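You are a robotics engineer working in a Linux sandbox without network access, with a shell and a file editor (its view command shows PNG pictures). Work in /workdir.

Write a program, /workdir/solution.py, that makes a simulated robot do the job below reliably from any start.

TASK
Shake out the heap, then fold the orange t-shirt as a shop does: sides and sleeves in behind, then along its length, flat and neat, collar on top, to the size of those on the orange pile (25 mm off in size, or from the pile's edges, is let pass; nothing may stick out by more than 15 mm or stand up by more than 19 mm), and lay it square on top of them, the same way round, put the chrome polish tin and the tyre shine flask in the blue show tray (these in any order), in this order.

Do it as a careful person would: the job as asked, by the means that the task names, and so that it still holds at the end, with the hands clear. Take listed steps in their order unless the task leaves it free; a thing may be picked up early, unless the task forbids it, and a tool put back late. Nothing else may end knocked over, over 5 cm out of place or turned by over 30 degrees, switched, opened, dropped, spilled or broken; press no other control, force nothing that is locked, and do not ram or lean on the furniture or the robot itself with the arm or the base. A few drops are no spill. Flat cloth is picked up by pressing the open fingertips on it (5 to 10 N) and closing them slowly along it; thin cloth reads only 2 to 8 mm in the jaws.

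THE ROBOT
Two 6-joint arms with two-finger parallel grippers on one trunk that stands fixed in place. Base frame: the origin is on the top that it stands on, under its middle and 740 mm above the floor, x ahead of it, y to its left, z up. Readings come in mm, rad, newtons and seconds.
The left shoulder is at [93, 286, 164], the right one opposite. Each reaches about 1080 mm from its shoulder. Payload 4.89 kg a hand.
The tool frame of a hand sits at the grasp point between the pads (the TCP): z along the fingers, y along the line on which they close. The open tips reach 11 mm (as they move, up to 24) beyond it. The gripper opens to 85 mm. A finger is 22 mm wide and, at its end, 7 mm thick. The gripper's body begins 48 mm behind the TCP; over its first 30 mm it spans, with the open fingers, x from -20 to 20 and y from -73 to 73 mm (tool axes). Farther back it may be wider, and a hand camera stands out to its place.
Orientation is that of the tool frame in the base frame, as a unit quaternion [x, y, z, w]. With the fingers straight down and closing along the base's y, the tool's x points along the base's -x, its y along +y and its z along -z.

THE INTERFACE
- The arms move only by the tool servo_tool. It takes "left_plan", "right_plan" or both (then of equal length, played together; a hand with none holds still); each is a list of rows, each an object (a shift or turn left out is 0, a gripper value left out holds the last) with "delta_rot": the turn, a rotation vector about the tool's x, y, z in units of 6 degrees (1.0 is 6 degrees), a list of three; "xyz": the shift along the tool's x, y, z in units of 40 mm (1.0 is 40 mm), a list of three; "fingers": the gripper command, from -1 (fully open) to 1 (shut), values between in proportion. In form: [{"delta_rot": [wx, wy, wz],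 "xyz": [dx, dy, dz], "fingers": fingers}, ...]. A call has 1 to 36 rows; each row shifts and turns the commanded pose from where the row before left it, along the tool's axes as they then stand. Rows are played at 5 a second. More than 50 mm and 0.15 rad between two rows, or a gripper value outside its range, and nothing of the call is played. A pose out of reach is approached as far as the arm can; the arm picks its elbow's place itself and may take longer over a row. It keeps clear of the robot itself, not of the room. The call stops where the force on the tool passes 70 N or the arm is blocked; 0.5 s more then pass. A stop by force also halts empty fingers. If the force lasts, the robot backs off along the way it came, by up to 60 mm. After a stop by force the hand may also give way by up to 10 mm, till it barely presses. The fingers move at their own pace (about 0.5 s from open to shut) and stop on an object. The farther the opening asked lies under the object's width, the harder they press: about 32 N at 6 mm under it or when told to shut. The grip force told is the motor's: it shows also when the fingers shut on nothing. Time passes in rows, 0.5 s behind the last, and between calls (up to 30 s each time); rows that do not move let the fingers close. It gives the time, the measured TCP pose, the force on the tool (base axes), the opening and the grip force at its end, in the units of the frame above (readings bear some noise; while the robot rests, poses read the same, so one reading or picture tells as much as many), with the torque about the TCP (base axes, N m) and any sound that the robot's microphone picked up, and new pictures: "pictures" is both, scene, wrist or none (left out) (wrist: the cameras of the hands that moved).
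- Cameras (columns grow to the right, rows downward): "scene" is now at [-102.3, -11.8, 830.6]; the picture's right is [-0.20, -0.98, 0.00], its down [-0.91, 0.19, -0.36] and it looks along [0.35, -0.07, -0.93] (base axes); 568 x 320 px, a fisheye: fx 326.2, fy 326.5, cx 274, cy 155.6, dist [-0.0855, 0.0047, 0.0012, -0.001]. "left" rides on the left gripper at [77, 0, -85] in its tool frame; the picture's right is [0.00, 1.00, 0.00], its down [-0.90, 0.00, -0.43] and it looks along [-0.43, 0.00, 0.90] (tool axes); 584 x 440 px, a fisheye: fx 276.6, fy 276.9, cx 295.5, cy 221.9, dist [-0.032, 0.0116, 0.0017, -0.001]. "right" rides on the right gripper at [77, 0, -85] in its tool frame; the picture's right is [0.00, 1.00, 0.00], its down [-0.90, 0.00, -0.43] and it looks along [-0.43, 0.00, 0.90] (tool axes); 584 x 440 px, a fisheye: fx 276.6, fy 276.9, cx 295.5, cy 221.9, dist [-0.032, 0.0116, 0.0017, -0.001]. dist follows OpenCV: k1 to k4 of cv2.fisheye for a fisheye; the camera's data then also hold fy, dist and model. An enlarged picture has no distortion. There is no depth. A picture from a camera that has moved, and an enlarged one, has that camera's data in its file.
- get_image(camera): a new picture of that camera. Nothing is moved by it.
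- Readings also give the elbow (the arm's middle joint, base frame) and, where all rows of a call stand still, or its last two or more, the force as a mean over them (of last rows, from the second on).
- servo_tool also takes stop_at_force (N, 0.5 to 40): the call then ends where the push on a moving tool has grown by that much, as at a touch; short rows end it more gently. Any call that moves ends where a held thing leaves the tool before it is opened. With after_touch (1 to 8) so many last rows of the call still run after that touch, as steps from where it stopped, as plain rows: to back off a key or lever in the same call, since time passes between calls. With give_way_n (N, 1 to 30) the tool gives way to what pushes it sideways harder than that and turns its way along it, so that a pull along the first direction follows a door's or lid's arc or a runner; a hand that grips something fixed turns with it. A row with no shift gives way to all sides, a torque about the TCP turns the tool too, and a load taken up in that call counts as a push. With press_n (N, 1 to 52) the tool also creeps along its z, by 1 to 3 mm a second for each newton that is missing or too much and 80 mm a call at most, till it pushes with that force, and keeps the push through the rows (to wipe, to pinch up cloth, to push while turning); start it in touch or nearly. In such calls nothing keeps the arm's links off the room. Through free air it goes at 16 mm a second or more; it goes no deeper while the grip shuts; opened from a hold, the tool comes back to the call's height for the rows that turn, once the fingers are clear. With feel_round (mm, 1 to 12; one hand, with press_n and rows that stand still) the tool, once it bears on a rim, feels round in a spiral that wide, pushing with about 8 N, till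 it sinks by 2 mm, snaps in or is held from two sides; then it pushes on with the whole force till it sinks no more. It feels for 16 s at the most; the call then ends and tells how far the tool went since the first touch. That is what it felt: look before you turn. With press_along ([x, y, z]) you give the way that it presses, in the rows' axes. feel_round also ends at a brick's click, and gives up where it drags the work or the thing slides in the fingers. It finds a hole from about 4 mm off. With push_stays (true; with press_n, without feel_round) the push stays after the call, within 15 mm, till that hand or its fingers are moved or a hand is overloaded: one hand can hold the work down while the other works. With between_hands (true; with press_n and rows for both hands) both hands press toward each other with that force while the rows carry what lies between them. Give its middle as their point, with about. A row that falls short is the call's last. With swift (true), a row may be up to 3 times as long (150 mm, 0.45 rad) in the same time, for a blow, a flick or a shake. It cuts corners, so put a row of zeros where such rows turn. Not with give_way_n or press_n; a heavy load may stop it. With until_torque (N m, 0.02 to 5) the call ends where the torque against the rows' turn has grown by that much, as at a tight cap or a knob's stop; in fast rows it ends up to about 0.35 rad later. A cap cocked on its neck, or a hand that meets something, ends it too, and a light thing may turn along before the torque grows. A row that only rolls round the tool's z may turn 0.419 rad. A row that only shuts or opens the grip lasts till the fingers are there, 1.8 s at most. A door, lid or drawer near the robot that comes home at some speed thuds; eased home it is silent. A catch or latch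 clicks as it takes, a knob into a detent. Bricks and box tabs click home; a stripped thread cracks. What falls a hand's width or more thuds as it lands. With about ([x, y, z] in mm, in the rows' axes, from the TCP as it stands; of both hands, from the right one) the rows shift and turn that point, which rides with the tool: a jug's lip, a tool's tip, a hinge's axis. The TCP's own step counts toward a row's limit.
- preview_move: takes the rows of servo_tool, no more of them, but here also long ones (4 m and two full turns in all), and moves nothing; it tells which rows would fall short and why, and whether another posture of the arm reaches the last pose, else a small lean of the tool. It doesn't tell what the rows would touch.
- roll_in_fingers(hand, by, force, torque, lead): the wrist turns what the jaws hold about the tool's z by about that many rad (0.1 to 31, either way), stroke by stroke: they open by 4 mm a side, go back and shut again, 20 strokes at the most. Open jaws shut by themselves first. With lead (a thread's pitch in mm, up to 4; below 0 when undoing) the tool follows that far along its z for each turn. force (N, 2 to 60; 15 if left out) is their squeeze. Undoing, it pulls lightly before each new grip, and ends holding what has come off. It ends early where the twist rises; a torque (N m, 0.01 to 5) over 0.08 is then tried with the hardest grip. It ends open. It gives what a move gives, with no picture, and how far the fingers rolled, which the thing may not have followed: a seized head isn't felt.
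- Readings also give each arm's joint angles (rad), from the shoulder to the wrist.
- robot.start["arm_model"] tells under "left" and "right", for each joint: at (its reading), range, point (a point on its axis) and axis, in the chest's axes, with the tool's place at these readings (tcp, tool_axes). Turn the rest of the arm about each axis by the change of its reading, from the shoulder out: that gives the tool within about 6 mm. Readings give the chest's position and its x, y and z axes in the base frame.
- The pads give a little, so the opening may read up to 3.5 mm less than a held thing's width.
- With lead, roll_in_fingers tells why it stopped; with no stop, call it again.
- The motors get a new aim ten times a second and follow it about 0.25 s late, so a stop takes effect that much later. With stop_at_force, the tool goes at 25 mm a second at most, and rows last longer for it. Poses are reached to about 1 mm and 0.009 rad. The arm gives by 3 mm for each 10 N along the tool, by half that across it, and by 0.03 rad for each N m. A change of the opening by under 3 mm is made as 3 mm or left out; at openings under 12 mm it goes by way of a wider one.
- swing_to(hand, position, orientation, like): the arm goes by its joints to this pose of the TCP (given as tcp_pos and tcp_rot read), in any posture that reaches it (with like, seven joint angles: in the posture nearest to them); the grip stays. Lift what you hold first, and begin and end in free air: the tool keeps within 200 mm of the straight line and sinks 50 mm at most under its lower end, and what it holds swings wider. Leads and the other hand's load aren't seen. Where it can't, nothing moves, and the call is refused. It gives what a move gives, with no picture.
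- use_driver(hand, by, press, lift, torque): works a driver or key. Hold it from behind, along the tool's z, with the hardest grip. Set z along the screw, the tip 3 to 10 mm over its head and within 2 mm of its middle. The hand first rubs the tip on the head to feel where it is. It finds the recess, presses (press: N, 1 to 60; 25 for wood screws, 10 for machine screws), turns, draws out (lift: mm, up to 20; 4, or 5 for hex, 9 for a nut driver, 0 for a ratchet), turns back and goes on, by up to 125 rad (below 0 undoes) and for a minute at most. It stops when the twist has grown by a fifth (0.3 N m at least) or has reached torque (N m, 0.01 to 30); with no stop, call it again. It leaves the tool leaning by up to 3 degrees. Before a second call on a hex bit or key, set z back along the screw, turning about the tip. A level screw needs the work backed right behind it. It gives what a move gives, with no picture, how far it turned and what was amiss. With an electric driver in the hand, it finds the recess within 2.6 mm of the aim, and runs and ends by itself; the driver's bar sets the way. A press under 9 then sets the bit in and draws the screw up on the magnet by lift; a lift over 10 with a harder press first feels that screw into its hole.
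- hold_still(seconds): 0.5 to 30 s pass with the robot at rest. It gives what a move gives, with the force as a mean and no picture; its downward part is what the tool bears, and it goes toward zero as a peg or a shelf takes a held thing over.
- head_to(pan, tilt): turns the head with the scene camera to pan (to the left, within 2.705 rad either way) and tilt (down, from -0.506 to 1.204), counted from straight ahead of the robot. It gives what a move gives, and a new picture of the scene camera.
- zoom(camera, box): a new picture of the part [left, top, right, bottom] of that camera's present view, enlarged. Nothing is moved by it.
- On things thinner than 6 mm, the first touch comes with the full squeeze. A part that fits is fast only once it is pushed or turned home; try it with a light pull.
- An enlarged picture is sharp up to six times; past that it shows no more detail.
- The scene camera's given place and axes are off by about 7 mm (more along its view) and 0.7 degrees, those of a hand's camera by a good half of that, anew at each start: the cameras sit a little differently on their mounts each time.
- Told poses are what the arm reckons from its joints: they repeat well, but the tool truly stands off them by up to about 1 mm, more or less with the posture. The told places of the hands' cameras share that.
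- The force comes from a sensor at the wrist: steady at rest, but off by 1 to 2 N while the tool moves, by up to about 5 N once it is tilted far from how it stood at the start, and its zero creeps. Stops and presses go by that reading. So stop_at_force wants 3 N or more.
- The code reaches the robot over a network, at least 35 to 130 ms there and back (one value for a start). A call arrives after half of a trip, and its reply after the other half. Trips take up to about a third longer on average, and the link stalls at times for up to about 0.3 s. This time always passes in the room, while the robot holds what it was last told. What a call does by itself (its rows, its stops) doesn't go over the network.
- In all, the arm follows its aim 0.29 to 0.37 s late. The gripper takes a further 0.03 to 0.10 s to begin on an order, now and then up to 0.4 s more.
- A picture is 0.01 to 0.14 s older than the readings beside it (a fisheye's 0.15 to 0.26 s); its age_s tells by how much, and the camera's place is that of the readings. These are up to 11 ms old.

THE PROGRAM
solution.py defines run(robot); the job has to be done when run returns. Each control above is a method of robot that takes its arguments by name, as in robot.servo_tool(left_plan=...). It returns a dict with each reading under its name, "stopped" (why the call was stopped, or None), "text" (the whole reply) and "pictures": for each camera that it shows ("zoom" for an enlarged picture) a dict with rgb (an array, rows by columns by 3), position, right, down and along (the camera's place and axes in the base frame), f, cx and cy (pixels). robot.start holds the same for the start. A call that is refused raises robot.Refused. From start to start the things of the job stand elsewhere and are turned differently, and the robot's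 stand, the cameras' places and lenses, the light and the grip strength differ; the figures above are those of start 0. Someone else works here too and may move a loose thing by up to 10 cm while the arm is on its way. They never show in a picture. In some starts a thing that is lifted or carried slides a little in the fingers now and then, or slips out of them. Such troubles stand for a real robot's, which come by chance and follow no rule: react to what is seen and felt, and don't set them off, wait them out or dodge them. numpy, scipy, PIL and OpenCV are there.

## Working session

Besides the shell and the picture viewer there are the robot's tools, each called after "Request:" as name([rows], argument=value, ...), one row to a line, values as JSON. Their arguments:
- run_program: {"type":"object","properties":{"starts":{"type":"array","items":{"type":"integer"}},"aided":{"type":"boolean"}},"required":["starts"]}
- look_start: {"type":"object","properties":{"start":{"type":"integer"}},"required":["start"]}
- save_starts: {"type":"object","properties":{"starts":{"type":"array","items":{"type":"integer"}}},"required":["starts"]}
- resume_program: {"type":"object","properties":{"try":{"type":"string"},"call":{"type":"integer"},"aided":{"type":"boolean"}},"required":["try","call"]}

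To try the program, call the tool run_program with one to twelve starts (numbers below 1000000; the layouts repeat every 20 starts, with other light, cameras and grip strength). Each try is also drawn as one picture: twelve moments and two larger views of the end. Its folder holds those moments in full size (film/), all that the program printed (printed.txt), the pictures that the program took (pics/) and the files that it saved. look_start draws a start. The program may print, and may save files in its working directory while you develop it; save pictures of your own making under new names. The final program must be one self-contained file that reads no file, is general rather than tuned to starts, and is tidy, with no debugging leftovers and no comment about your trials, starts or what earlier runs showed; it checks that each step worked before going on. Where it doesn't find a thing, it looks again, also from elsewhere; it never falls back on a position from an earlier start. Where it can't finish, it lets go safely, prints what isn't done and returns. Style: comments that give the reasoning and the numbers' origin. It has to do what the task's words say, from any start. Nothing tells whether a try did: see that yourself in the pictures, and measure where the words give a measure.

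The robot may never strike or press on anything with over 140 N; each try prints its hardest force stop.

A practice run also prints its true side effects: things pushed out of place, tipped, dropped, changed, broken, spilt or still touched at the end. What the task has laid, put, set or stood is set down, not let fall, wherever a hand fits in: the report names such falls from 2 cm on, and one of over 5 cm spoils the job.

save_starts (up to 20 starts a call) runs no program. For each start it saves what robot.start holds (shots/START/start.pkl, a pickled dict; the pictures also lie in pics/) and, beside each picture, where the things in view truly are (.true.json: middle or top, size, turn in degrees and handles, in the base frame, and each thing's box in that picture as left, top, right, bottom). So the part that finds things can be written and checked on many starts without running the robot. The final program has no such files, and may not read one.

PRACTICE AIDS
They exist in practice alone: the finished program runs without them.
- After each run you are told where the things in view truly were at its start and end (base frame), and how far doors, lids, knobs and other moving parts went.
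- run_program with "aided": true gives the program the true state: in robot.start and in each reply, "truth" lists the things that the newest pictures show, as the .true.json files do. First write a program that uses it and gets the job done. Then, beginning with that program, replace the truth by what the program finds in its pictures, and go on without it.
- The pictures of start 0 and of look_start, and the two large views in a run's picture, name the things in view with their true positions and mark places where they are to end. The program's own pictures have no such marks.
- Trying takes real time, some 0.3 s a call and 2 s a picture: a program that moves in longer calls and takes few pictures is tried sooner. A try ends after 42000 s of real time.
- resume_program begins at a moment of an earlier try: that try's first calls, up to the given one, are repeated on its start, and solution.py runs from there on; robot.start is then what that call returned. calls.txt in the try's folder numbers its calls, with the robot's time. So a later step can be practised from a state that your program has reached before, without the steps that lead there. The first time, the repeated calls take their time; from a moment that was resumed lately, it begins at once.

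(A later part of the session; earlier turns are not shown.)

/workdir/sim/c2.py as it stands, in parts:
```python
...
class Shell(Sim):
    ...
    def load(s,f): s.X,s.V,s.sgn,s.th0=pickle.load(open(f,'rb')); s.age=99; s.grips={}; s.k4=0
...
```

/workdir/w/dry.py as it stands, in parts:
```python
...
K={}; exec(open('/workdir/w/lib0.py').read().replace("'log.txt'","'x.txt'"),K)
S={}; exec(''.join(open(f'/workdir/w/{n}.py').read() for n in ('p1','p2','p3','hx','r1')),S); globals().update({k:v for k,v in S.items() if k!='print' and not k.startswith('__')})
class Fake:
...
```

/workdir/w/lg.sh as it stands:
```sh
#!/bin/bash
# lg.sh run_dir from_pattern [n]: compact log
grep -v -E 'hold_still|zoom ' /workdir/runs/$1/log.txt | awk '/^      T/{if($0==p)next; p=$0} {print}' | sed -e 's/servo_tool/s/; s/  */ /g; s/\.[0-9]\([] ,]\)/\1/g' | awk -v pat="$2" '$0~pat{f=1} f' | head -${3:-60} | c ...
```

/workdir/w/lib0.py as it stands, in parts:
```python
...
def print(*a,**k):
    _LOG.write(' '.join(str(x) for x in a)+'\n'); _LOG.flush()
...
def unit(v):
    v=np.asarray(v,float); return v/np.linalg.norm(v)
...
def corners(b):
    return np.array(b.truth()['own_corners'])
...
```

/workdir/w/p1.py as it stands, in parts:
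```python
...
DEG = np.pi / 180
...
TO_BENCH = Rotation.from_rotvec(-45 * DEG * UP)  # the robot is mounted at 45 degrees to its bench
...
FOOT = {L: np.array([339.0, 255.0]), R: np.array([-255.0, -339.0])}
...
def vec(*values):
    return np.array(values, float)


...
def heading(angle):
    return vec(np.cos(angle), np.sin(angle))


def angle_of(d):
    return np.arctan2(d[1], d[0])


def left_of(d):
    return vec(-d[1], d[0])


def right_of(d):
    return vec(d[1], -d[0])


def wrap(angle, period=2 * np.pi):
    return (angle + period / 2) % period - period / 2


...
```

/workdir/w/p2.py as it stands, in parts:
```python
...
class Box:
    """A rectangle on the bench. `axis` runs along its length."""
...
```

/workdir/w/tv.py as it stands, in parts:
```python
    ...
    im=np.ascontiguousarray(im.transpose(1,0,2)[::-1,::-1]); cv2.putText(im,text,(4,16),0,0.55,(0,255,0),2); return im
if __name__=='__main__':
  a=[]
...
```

View /workdir/w/t.png

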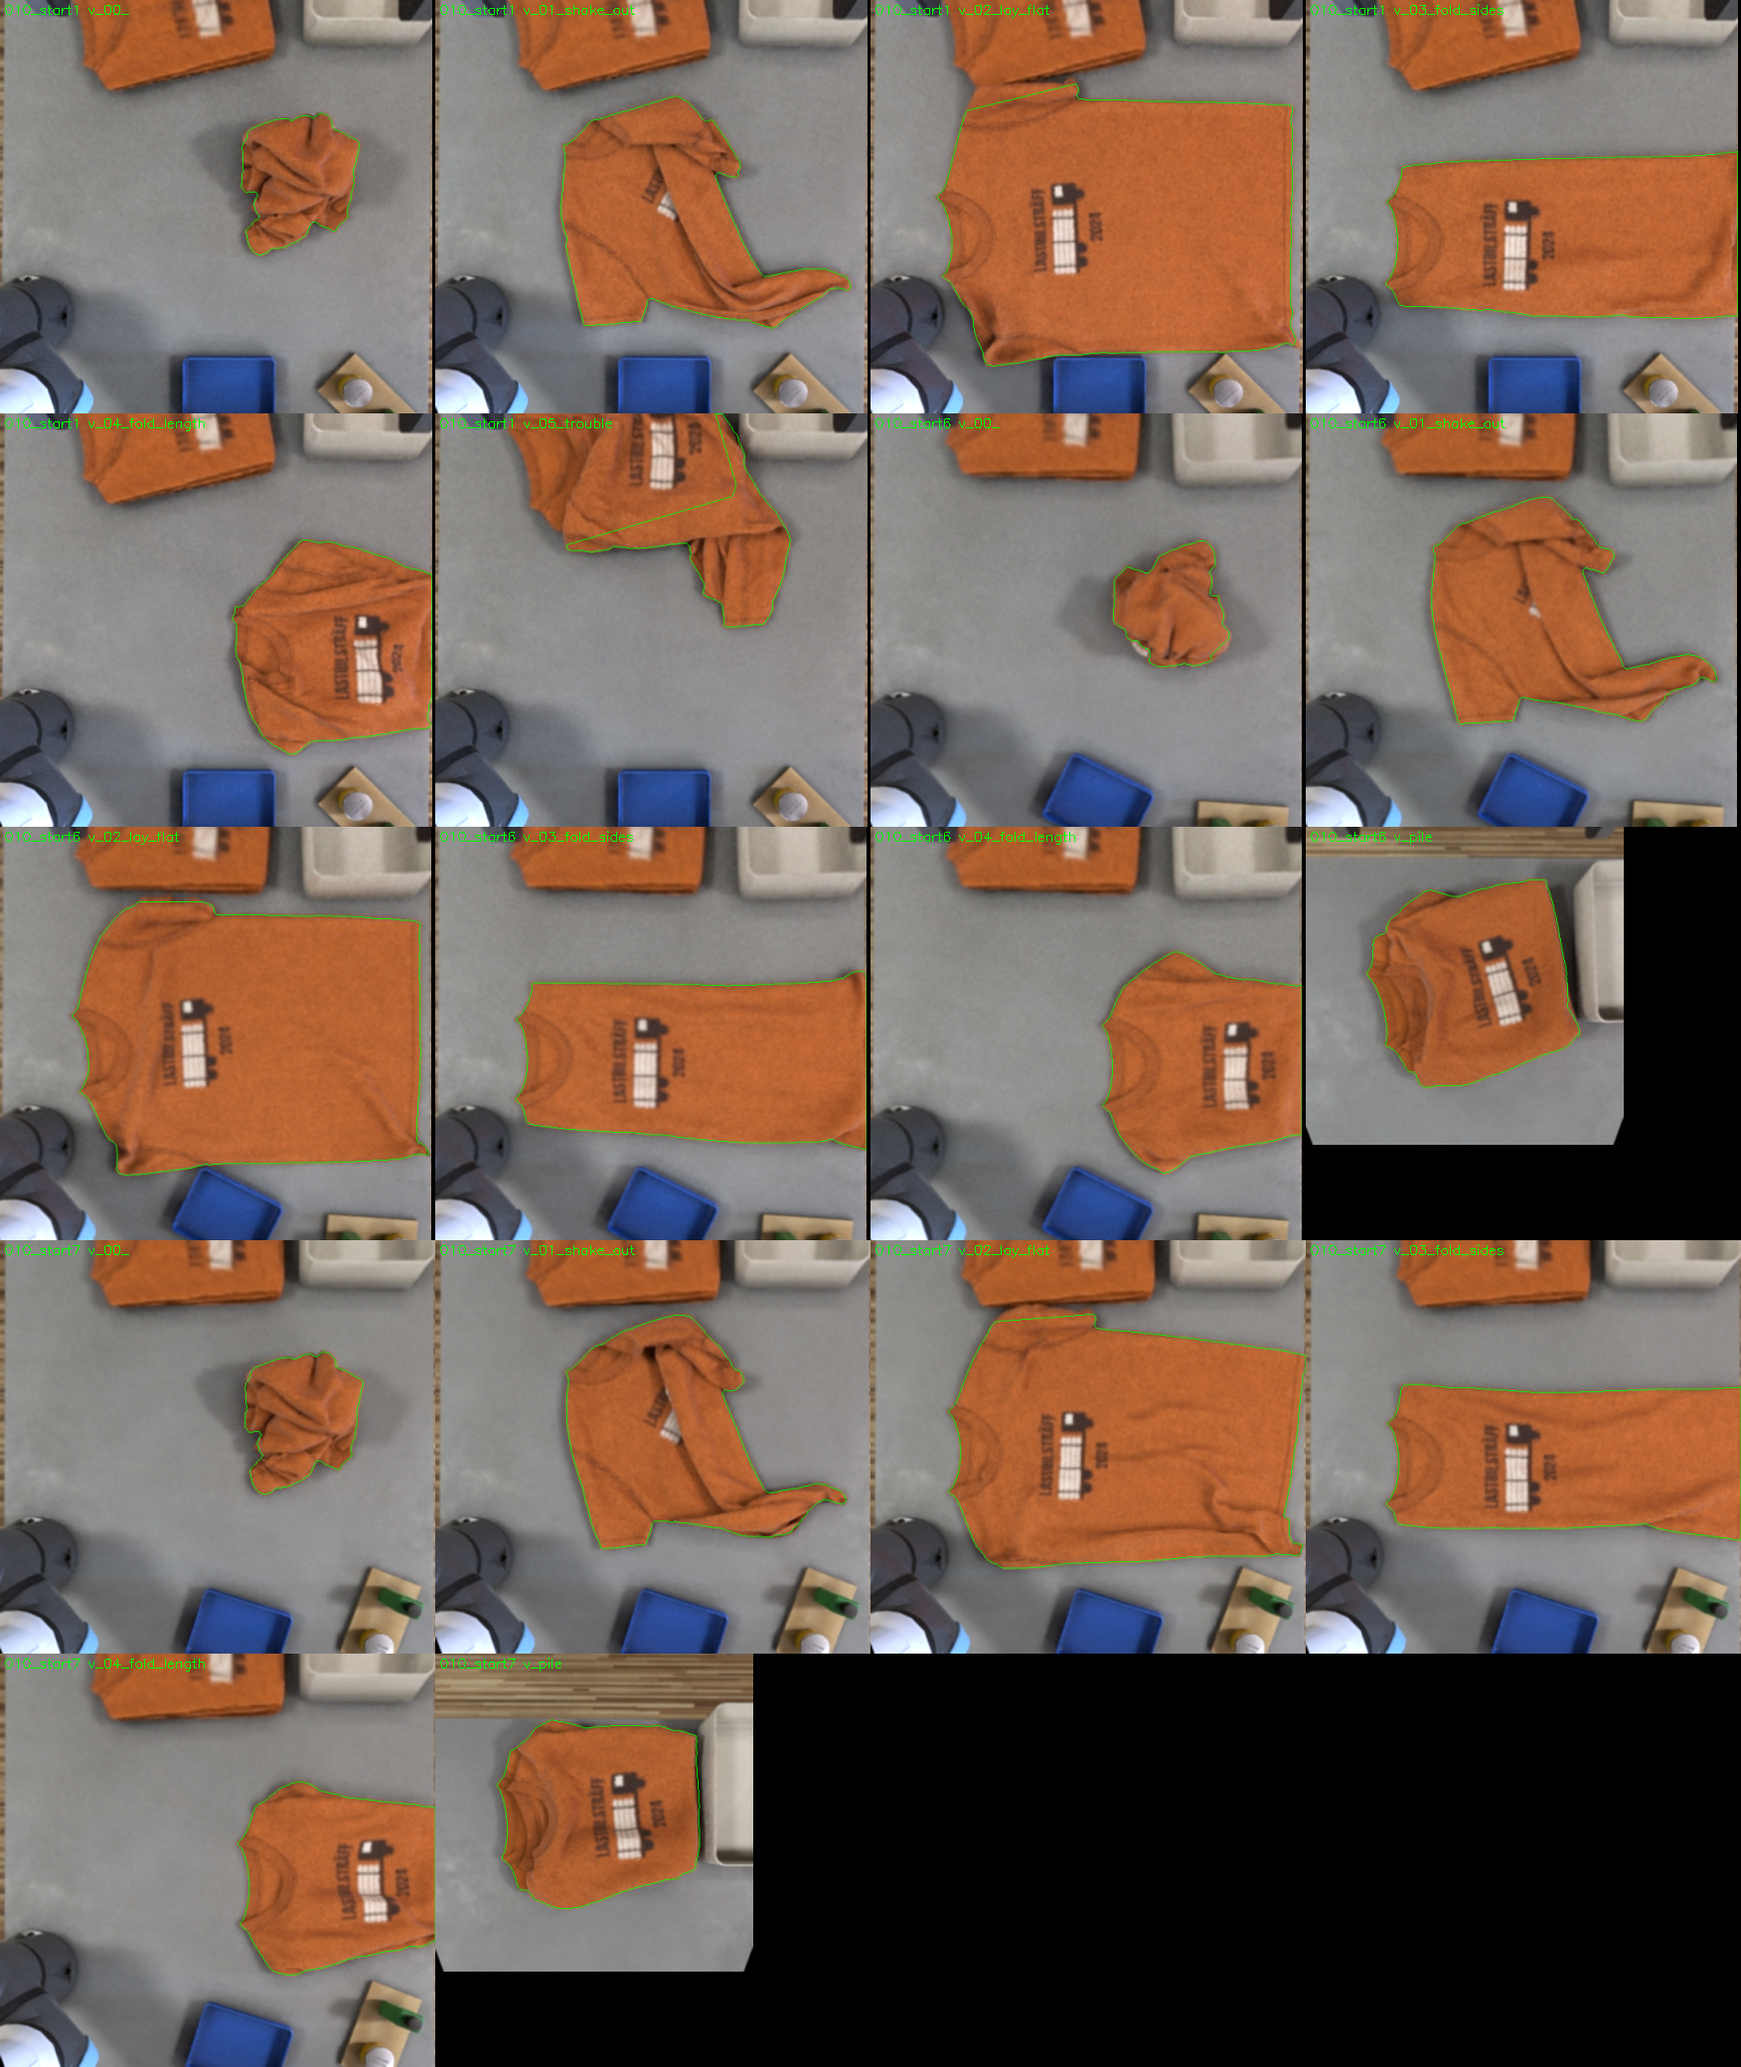

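View /workdir/runs/010_start7/film.png

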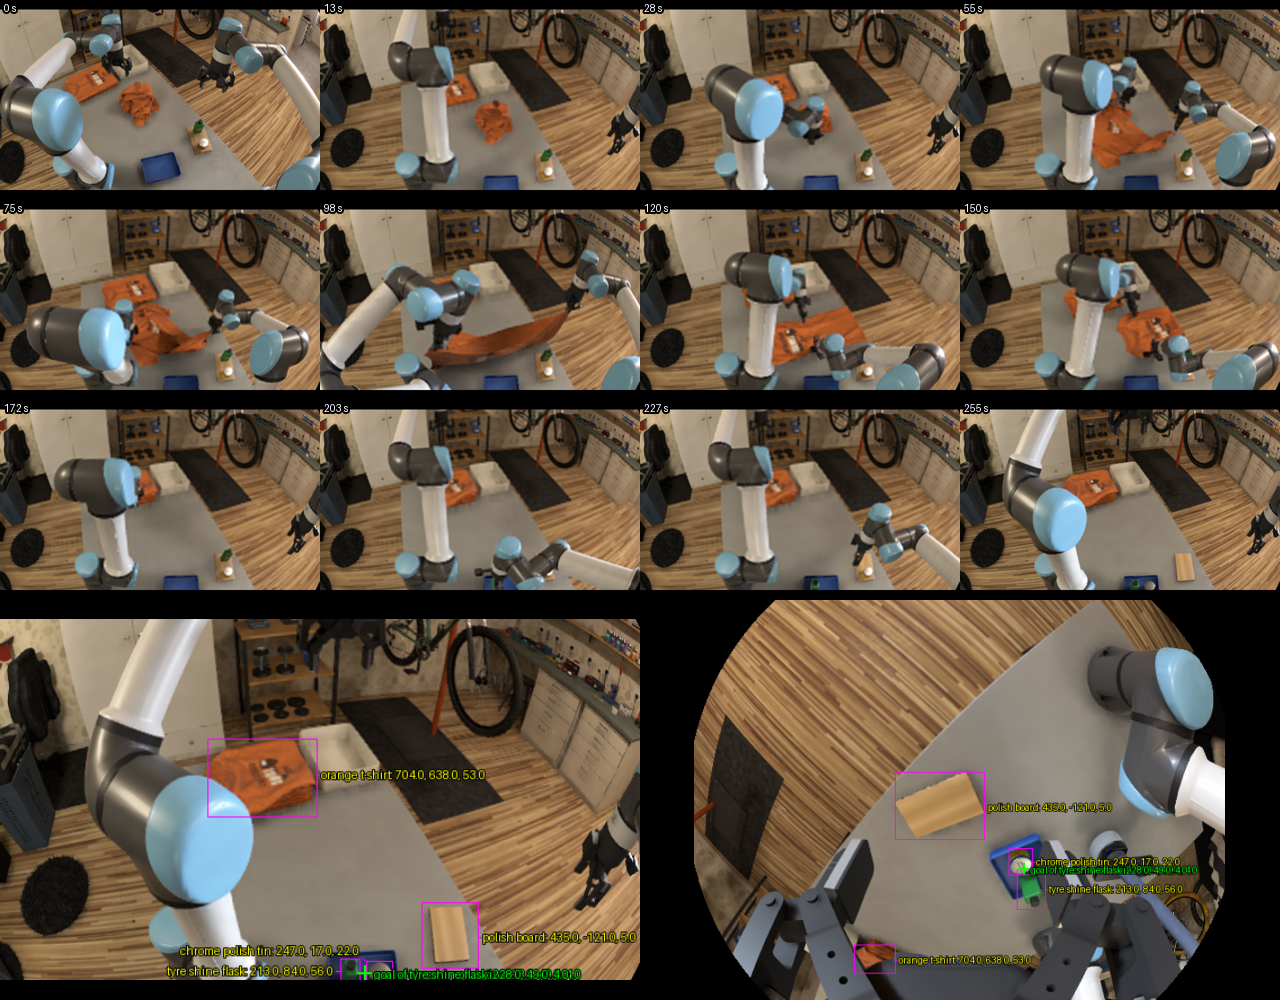

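```bash
cd /workdir && cat sim/ops.py | head -60; python3 - <<'E'
import pickle
d=pickle.load(open('w/layouts.pkl','rb'))
print(type(d)); k=list(d)[0] if isinstance(d,dict) else 0
print(d[k])
E
bash w/lg.sh 010_start7 'survey' 16; bash w/lg.sh 010_start7 '== stack' 60
```

```text
from cl import *
Z=np.array([0,0,1.]); X=np.array([1.,0,0]); Y=np.array([0,1.,0])
def tuck(s,sg,xf,w=40,H=225,over=30):
    L=s.at(sg*xf,612)[:2].copy(); R=s.at(sg*xf,15)[:2].copy(); L[0]=R[0]=s.at(0,300)[0]+sg*xf
    s.pinch({'L':(L,0),'R':(R,0)},w); o=sg*X; L=s.grips['L']['p']+5*Y; R=s.grips['R']['p']-5*Y
    two=lambda t,z:{'L':L+o*t+z*Z,'R':R+o*t+z*Z}
    s.move(two(-30,45)); s.move(two(-(H-35),H)); s.move(two(-20,30)); s.move(two(over,4)); s.release()
def edges(s,y):
    m=np.abs(s.X[:,1]-y)<12; return s.X[m,0].min(),s.X[m,0].max()
def arc(s,a,b,hf=0.42,n=8,speed=240,zend=6,rot=None):
    """a,b: hand->point; half-ellipse"""
    for i in range(1,n+1):
        t=np.pi*i/n
        s.move({h:a[h]+(b[h]-a[h])*(1-np.cos(t))/2+Z*(np.sin(t)*hf*np.linalg.norm(b[h]-a[h])+zend*i/n) for h in a},speed)
def side_over(s,sg,xf=139,loop=22):
    x0=s.at(0,300)[0]; tip=s.at(sg*335,505).copy(); hem=s.at(sg*215,14).copy()
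    s.pinch({'L':(tip[:2],0),'R':(hem[:2],0)},40); a={h:s.grips[h]['p'].copy() for h in 'LR'}
    b={h:np.array([x0+sg*(2*xf+loop)-(a[h][0]-x0),a[h][1],a[h][2]]) for h in a}
    arc(s,a,b,zend=10); s.release()
def press(s,spec,layers,r=(13,13),z0=0,depth=99):
    """press a patch flat and clamp it"""
    top=z0+1.5+(layers-1)*s.th+1; n=int(0.35/s.dt)
    for k in range(n):
        for p in spec.values():
            m=(np.abs(s.X[:,0]-p[0])<r[0]+4)&(np.abs(s.X[:,1]-p[1])<r[1]+4); c=top+max(0,40*(1-k/n*1.3))
            z=s.X[:,2]+s.V[:,2]*s.dt; o=m&(z>c); s.V[o,2]=np.maximum((c-s.X[o,2])/s.dt,-250); s.V[o,:2]*=0.5
        s.sub()
    for h,p in spec.items():
        i=np.where((np.abs(s.X[:,0]-p[0])<r[0])&(np.abs(s.X[:,1]-p[1])<r[1]))[0]; q=np.array([p[0],p[1],z0+1.5])
        s.grips[h]=dict(i=i,p=q,R=Rot.identity(),loc=s.X[i]-q,goal=s.X[i].copy())
    return {h:s.grips[h]['p'].copy() for h in spec}
def rx(d): return Rot.from_euler('x',d,degrees=True)
def ry(d): return Rot.from_euler('y',d,degrees=True)
<class 'dict'>
{'chrome polish tin': {'name': 'chrome polish tin', 'centre': [289.0, -126.0, 28.0], 'size': [52.0, 52.0, 36.0], 'yaw': -173.0, 'tilt': 0, 'foot_top_z': [10.0, 46.0]}, 'tyre shine flask': {'name': 'tyre shine flask', 'centre': [300.0, -215.0, 62.0], 'size': [44.0, 30.0, 103.0], 'yaw': -173.0, 'tilt': 0, 'foot_top_z': [10.0, 113.0]}, 'folded orange t-shirt': {'name': 'folded orange t-shirt', 'centre': [586.0, 616.0, 29.0], 'size': [286.0, 372.0, 20.0], 'yaw': 45.0, 'tilt': 0, 'foot_top_z': [20.0, 39.0]}, 'polish board': {'name': 'polish board', 'centre': [295.0, -170.0, 5.0], 'size': [100.0, 170.0, 10.0], 'yaw': -173.0, 'tilt': 0, 'foot_top_z': [0.0, 10.0]}, 'blue show tray': {'name': 'blue show tray', 'centre': [196.0, 72.0, 15.0], 'size': [130.0, 170.0, 30.0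], 'yaw': 42.0, 'tilt': 0, 'foot_top_z': [0.0, 30.0]}, 'white washing tub': {'name': 'white washing tub', 'centre': [882.0, 441.0, 40.0], 'size': [290.0, 220.0, 80.0], 'yaw': 44.0, 'tilt': 0, 'foot_top_z': [0.0, 80.0]}}
== survey () min 0.0
 2 s 7 wall 2 t=3 | L [ 499 -130 620. ] y0 l0 w85 g0 F[-0 0 -0] | R [ 60 -479 390. ] y45 l0 w85 g0 F[ 0 0 -0] 
 5 s 8 wall 2 t=7 | L [ 348 -132 619] y179 l0 w85 g0 F[-0 0 -0] 
== find_pile ([941 -37]) min 0.2
 8 s 10 wall 2 t=11 | L [957 -35 439] y0 l0 w85 g0 F[-0 -0 -0] | R [ 60 -480 390. ] y45 l0 w85 g0 F[ 0 0 -0] 
 -> find_pile Box([951 -27] 4.4deg 286x372)
shift [1. 1. 0.] edges -498 327 things_end 320 lane 557 Box([951 -27] 4.4deg 286x372)
 truth folded orange t-shirt Box([946 -23] 4.0deg 286x372) max u 1102
 truth polish board Box([ 222. -393] 69.0deg 100x170) max u 319
 truth tyre shine flask Box([ 263 -409] 69.0deg 44x30) max u 286
 truth chrome polish tin Box([ 179 -377] 69.0deg 52x52) max u 213
== find_shirt () min 0.3
 11 s 7 wall 2 t=15 | L [ 499 -130 620] y0 l0 w85 g0 F[-0 0 -0] | R [ 59 -479 389] y44 l0 w85 g0 F[ 0 0 -0] 
 -> find_shirt Blob(Box([ 596 -251] -84.1deg 229x256) area 43971 fill 0.75)
print None collar None chosen shake_out
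as_folded (Box([ 605 -232] 15.9deg 213x224), 28.015959629744913)
== stack (Box([ 515 -310] 2.0deg 313x370)) min 63.0
== slide_pile (Box([862 -37] 9.0deg 286x372)) min 63.0
 61 s 9 wall 2 t=136 | L [1126 1 76] y4 l0 w84 g0 F[-0 0 -0] 
 62 s 15 wall 5 t=139 | L [1035 3 88] y9 l0 w84 g0 F[ 0 -0. -0] 
== find_pile ([862 -37]) min 63.1
 63 s 4 wall 2 t=141 | L [880 -36 440] y0 l0 w84 g0 F[ 0. 0 -0] | R [ 59 -480 390. ] y44 l0 w85 g0 F[ 0 0 -0] 
 -> find_pile Box([868 -43] 12.3deg 286x372)
 66 s 8 wall 2 t=145 | L [ 664 -250 62] y-88 l12 w60 g0 F[ 0 0 -0] | R [ 359 -260 61. ] y-87 l11 w60 g0 F[-0 0 -0] 
 67 s 2 wall 34 t=146 | L [ 666 -250 7] y-88 l12 w60 g0 F[-0 0 3] | R [ 360. -261 7] y-87 l11 w60 g1 F[-1. 0 4] 
 T [[391, -196, 10], [640, -209, 2], [581, -232, 9], [480, -228, 8]] [503, -144, 2] 0.32 50.0
 68 s 8 wall 190 t=149 | L [ 643. -251 8] y-88 l27 w9 g36 F[-0 -0 3. ] | R [ 384 -259 9] y-87 l27 w7 g25 F[ 0 -0 2] 
 T [[386, -192, 13], [629, -209, 2], [582, -233, 7], [478, -225, 7]] [504, -144, 2] 0 50.0
 69 s 12 wall 205 t=153 | L [ 830 -233 314] y-74 l19 w8 g35 F[ 0 0 -1] | R [ 573 -267 312] y-91 l43 w6 g24 F[ 1 1 -2] 
 T [[547, -211, 334], [820, -190, 309], [773, -209, 281], [655, -205, 293]] [673, -164, 278] 0.17 366.0
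 T [[548, -210, 334], [820, -190, 309], [773, -209, 281], [655, -205, 292]] [673, -164, 278] 0.17 366.0
 71 s 14 wall 167 t=157 | L [1001 -49 135. ] y-67 l30 w8 g34 F[ 1 0 -0] | R [ 749 -105 133] y-84 l48 w6 g24 F[ 1 1 -2] 
 T [[712, -57, 144], [986, -7, 138], [939, -27, 106], [822, -40, 107]] [837, -1, 98] 0.25 181.0
 73 s 15 wall 153 t=161 | L [1006 43 93] y-77 l12 w60 g0 F[ 0 0 -0] | R [707 -22 101] y-78 l27 w60 g0 F[ 0 0 -1. ] 
 T [[707, 44, 43], [965, 78, 41], [919, 44, 45], [803, 23, 43]] [825, 76, 41] 0.29 86.0
== return_pile () min 76.1
== find_pile ([868 -43], 49) min 76.1
 75 s 9 wall 2 t=164 | L [886 -43 440. ] y0 l0 w85 g0 F[ 0 -0. -0] | R [ 61 -483. 390] y45 l0 w85 g0 F[ 0 -0. 0] 
 -> find_pile Box([873 -55] 9.9deg 286x372)
== slide_pile (Box([951 -27] 4.4deg 286x372)) min 76.1
 78 s 5 wall 2 t=167 | L [694 -67 80] y9 l19 w85 g0 F[ 0 -0 -0] 
 79 s 16 wall 97 t=171 | L [773 -22. 89] y4 l20 w85 g0 F[-0 -0 -1] 
 T [[798, 91, 46], [1061, 83, 41], [1010, 56, 45], [894, 52, 43]] [921, 103, 41] 0.29 86.0
== find_pile ([951 -27], 49) min 77.8
 80 s 5 wall 36 t=173 | L [968 -27 439] y0 l0 w85 g0 F[-0 0. -0] | R [ 60 -480 390] y44 l0 w85 g0 F[ 0 -0 -0] 
 T [[798, 91, 46], [1061, 83, 41], [1010, 56, 45], [894, 52, 43]] [921, 103, 41] 0 86.0
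 -> find_pile Box([950 -36] 2.2deg 286x372)
== put_in_tray (find_flask, 44, 55, 52, 1) min 78.5
== locate (find_tray, [ 214 -254], 260) min 78.5
 84 s 5 wall 1 t=176 | R [ 267 -200 258] y44 l0 w85 g0 F[ 0 0 -0] 
 87 s 3 wall 1 t=179 | R [249 -75 260] y45 l0 w85 g0 F[ 0 0 -0] 
 -> locate Box([ 196 -129] -17.7deg 130x171)
== locate (find_flask, [ 214 -254], 170) min 78.6
 90 s 3 wall 1 t=182 | R [ 270 -200 169] y45 l0 w85 g0 F[ 0 0 -0] 
 93 s 4 wall 1 t=185 | R [ 267 -198 400] y44 l0 w85 g0 F[ 0. 0 -0] 
 96 s 4 wall 1 t=188 | R [ 319 -344. 170] y44 l0 w85 g0 F[ 0 0 -0] 
 99 s 2 wall 1 t=190 | R [ 319 -359 169] y45 l0 w85 g0 F[ 0 0 -0] 
 -> locate Box([ 264 -414] -21.0deg 28x42)
102 s 10 wall 2 t=194 | R [ 264 -414 125] y-21 l0 w85 g0 F[ 0 0 -0] 
103 s 4 wall 3 t=198 | R [ 264 -413 54] y-20 l0 w85 g0 F[0 0 0] 
104 s 4 wall 2 t=200 | R [ 264 -414 55] y-20 l0 w44 g18 F[ 0 0 -1] 
105 s 13 wall 5 t=203 | R [208 -92 99] y-107 l0 w44 g17 F[ 0 0 -1] 
106 s 7 wall 5 t=206 | R [209 -93 45] y-107 l0 w44 g18 F[0 0 0. ] stopped in row 7 (right hand): the force on the tool changed by as much as was asked; the commanded pose now lies on the row's line, as far along as the tool go
107 s 3 wall 1 t=208 | R [208 -93 45] y-107 l0 w64 g0 F[0 0 0] 
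== locate (find_tray, [ 196 -129], 260) min 79.2
108 s 8 wall 2 t=210 | R [250 -76 259] y44 l0 w85 g0 F[ 0 0 -0] 
 -> locate Box([ 196 -129] -17.7deg 130x171)
== locate (find_flask, [208. -92], 170) min 79.3
111 s 2 wall 1 t=213 | R [263. -38 171] y45 l0 w85 g0 F[ 0 -0 0] 
 -> locate Box([210 -95. ] 74.1deg 27x40)
== put_in_tray (find_tin, 52, 22, 38, -1) min 79.3
== locate (find_tray, [ 214 -254], 260) min 79.3
114 s 3 wall 1 t=215 | R [ 268 -199 258. ] y45 l0 w85 g0 F[0. 0 0] 
117 s 3 wall 1 t=218 | R [251 -77 260. ] y44 l0 w85 g0 F[0 0 0] 
 -> locate Box([ 196 -130. ] -17.7deg 130x170)
== locate (find_tin, [ 214 -254], 170) min 79.4
```

```bash
cd /workdir && cat > w/site.py <<'E'
import pickle,numpy as np,cv2,sys
exec(''.join(open(f'/workdir/w/{n}.py').read() for n in ('p1','p2')))
D=pickle.load(open('/workdir/w/layouts.pkl','rb'))
def B3(p): return TO_BENCH.apply(p)
def tb(t): return Box(B3(t['centre'])[:2], left_of(heading(wrap((t['yaw'] - 45) * DEG, np.pi))), *t['size'][:2])
EDGE={0:-440,3:-390}
def canvas(n):
    im=np.full((400,340,3),200,np.uint8); px=lambda p:(int(140-p[1]/3),int(395-p[0]/3))
    def poly(P,c,f=0): 
        P=np.array([px(p) for p in P]); cv2.fillPoly(im,[P],c) if f else cv2.polylines(im,[P],True,c,1)
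    col={'polish board':(120,170,200),'blue show tray':(200,60,0),'folded orange t-shirt':(0,120,255),'white washing tub':(255,255,255),'chrome polish tin':(60,60,60),'tyre shine flask':(0,150,0)}
    for k,c in col.items():
        if k in D[n]: poly(tb(D[n][k]).corners(),c,1)
    e=EDGE.get(n,-495); cv2.line(im,px((0,e)),px((1200,e)),(0,0,0),1); cv2.circle(im,px(FOOT[L]),25,(60,60,60),-1); cv2.putText(im,str(n),(3,14),0,.5,(0,0,0),1)
    return im,poly,px
def tile(a,cols):
    h,w=a[0].shape[:2]; o=np.zeros((h*((len(a)+cols-1)//cols),w*cols,3),np.uint8)
    for k,i in enumerate(a): o[k//cols*h:k//cols*h+h-2,k%cols*w:k%cols*w+w-2]=i[:-2,:-2]
    return o
if __name__=='__main__':
  A=[]
  for n in range(20):
    im,poly,px=canvas(n); pile=tb(D[n]['folded orange t-shirt']); te=max(tb(D[n][k]).corners()[:,0].max() for k in ('polish board','blue show tray') if k in D[n])
    F=min(pile.corners()[:,0].min()-25,750); Fh=np.clip(F,te+397,740); hem=EDGE.get(n,-495)+30
    a=unit(vec(F-Fh,598)); c=right_of(a); o=vec(Fh,hem)-143*c
    P=[(143,0),(143,632),(76,667),(-76,667),(-229,586),(-352,490),(-291,372),(-229,400),(-229,0)]
    poly([o+x*c+y*a for x,y in P],(0,0,200)); A.append(im); print(n,'te %d F %d Fh %d'%(te,F,Fh),'pile yaw %d'%(angle_of(pile.axis)/DEG-90))
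  cv2.imwrite('/workdir/w/t.png',tile(A,5))
E
python3 w/site.py
```

```text
0 te 258 F 681 Fh 681 pile yaw 0
1 te 273 F 712 Fh 712 pile yaw 13
2 te 281 F 704 Fh 704 pile yaw -10
3 te 335 F 750 Fh 740 pile yaw -1Traceback (most recent call last):
  File "/workdir/w/site.py", line 23, in <module>
    im,poly,px=canvas(n); pile=tb(D[n]['folded orange t-shirt']); te=max(tb(D[n][k]).corners()[:,0].max() for k in ('polish board','blue show tray') if k in D[n])
                                  ~~~~^^^^^^^^^^^^^^^^^^^^^^^^^
KeyError: 'folded orange t-shirt'
```

View /workdir/w/t.png

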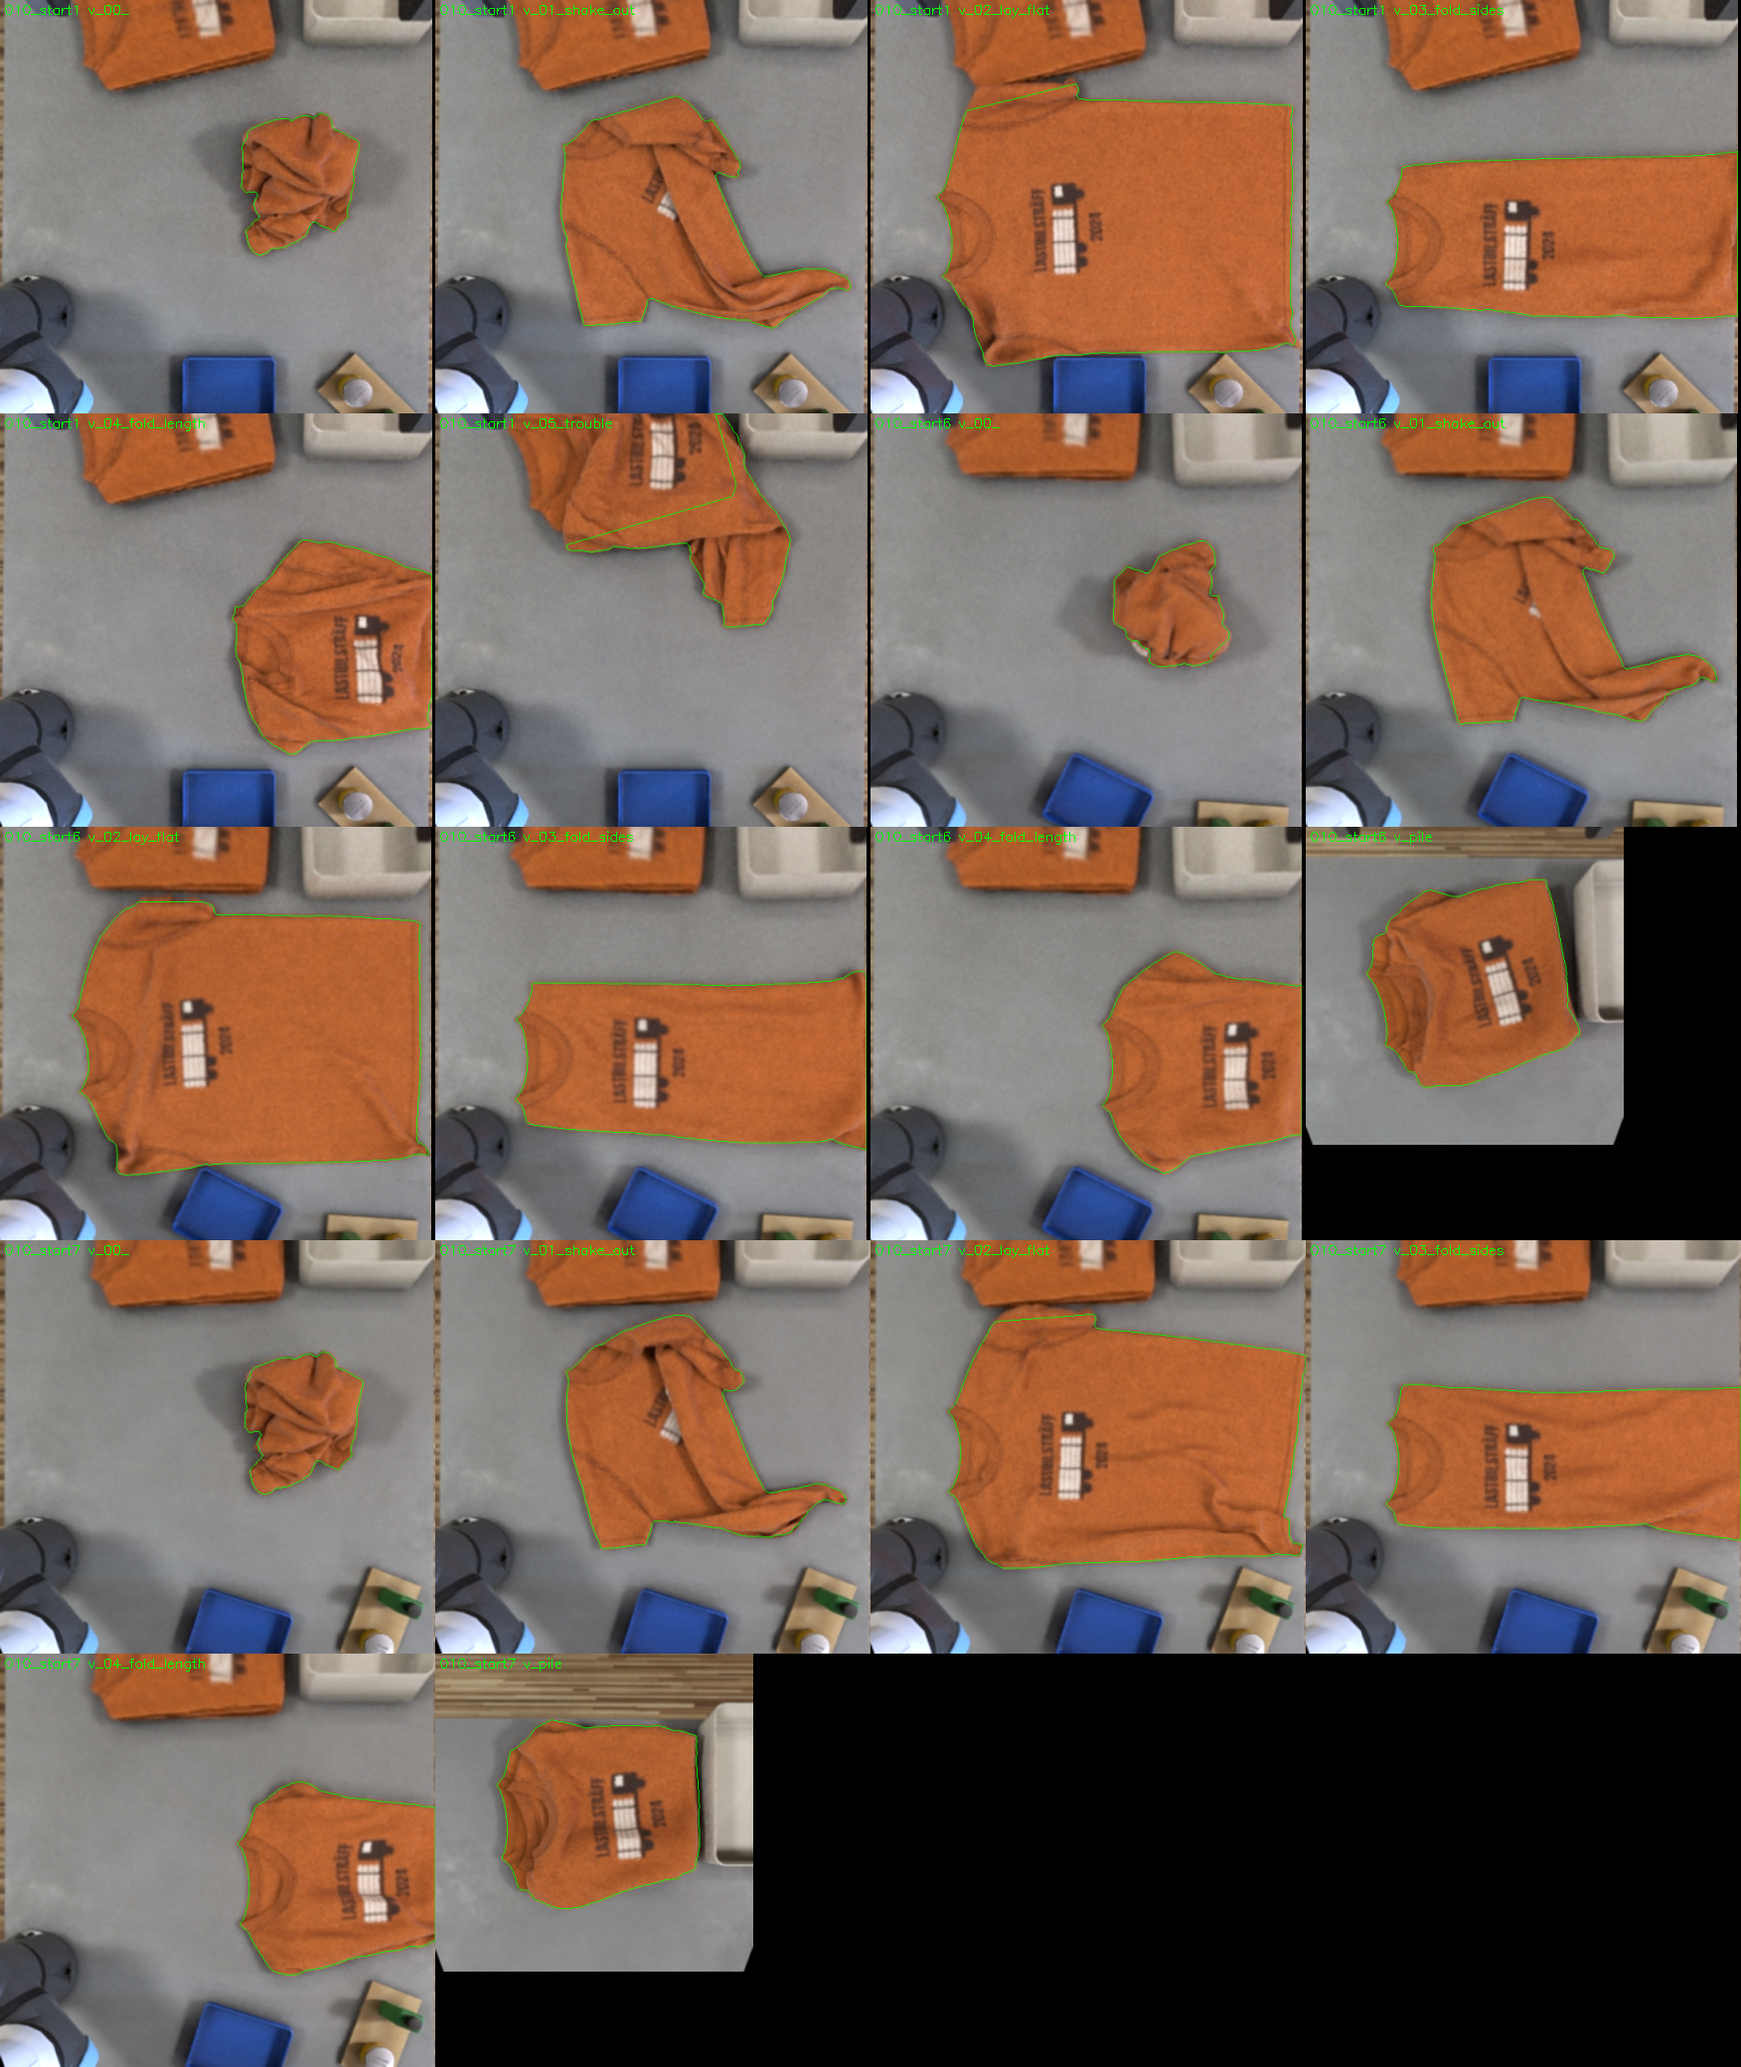

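```bash
cd /workdir && mv w/site.py w/sites.py && python3 - <<'E'
import pickle
D=pickle.load(open('w/layouts.pkl','rb'))
for n in D: print(n,[k for k in ('polish board','blue show tray','folded orange t-shirt','white washing tub') if k not in D[n]],end='; ')
E
sed -i "s/  for n in range(20):/  for n in [k for k in range(20) if 'folded orange t-shirt' in D[k]]:/" w/sites.py && python3 w/sites.py
```

```text
0 []; 1 []; 10 ['blue show tray', 'white washing tub']; 13 []; 16 []; 17 []; 18 []; 2 ['white washing tub']; 3 []; 5 []; 6 []; 9 []; 11 []; 7 []; 4 ['blue show tray', 'folded orange t-shirt', 'white washing tub']; 8 ['blue show tray', 'white washing tub']; 12 ['blue show tray', 'white washing tub']; 14 ['blue show tray', 'folded orange t-shirt', 'white washing tub']; 15 ['folded orange t-shirt', 'white washing tub']; 19 ['blue show tray', 'white washing tub']; 0 te 258 F 681 Fh 681 pile yaw 0
1 te 273 F 712 Fh 712 pile yaw 13
2 te 281 F 704 Fh 704 pile yaw -10
3 te 335 F 750 Fh 740 pile yaw -1
5 te 270 F 731 Fh 731 pile yaw -1
6 te 302 F 750 Fh 740 pile yaw 0
7 te 319 F 750 Fh 740 pile yaw 4
8 te 279 F 715 Fh 715 pile yaw 3
9 te 294 F 750 Fh 740 pile yaw 7
10 te 238 F 656 Fh 656 pile yaw -6
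11 te 333 F 742 Fh 740 pile yaw -2
12 te 238 F 686 Fh 686 pile yaw -9
13 te 305 F 727 Fh 727 pile yaw -7
16 te 266 F 685 Fh 685 pile yaw 4
17 te 240 F 628 Fh 637 pile yaw -6
18 te 337 F 699 Fh 734 pile yaw -17
19 te 230 F 706 Fh 706 pile yaw -7
```

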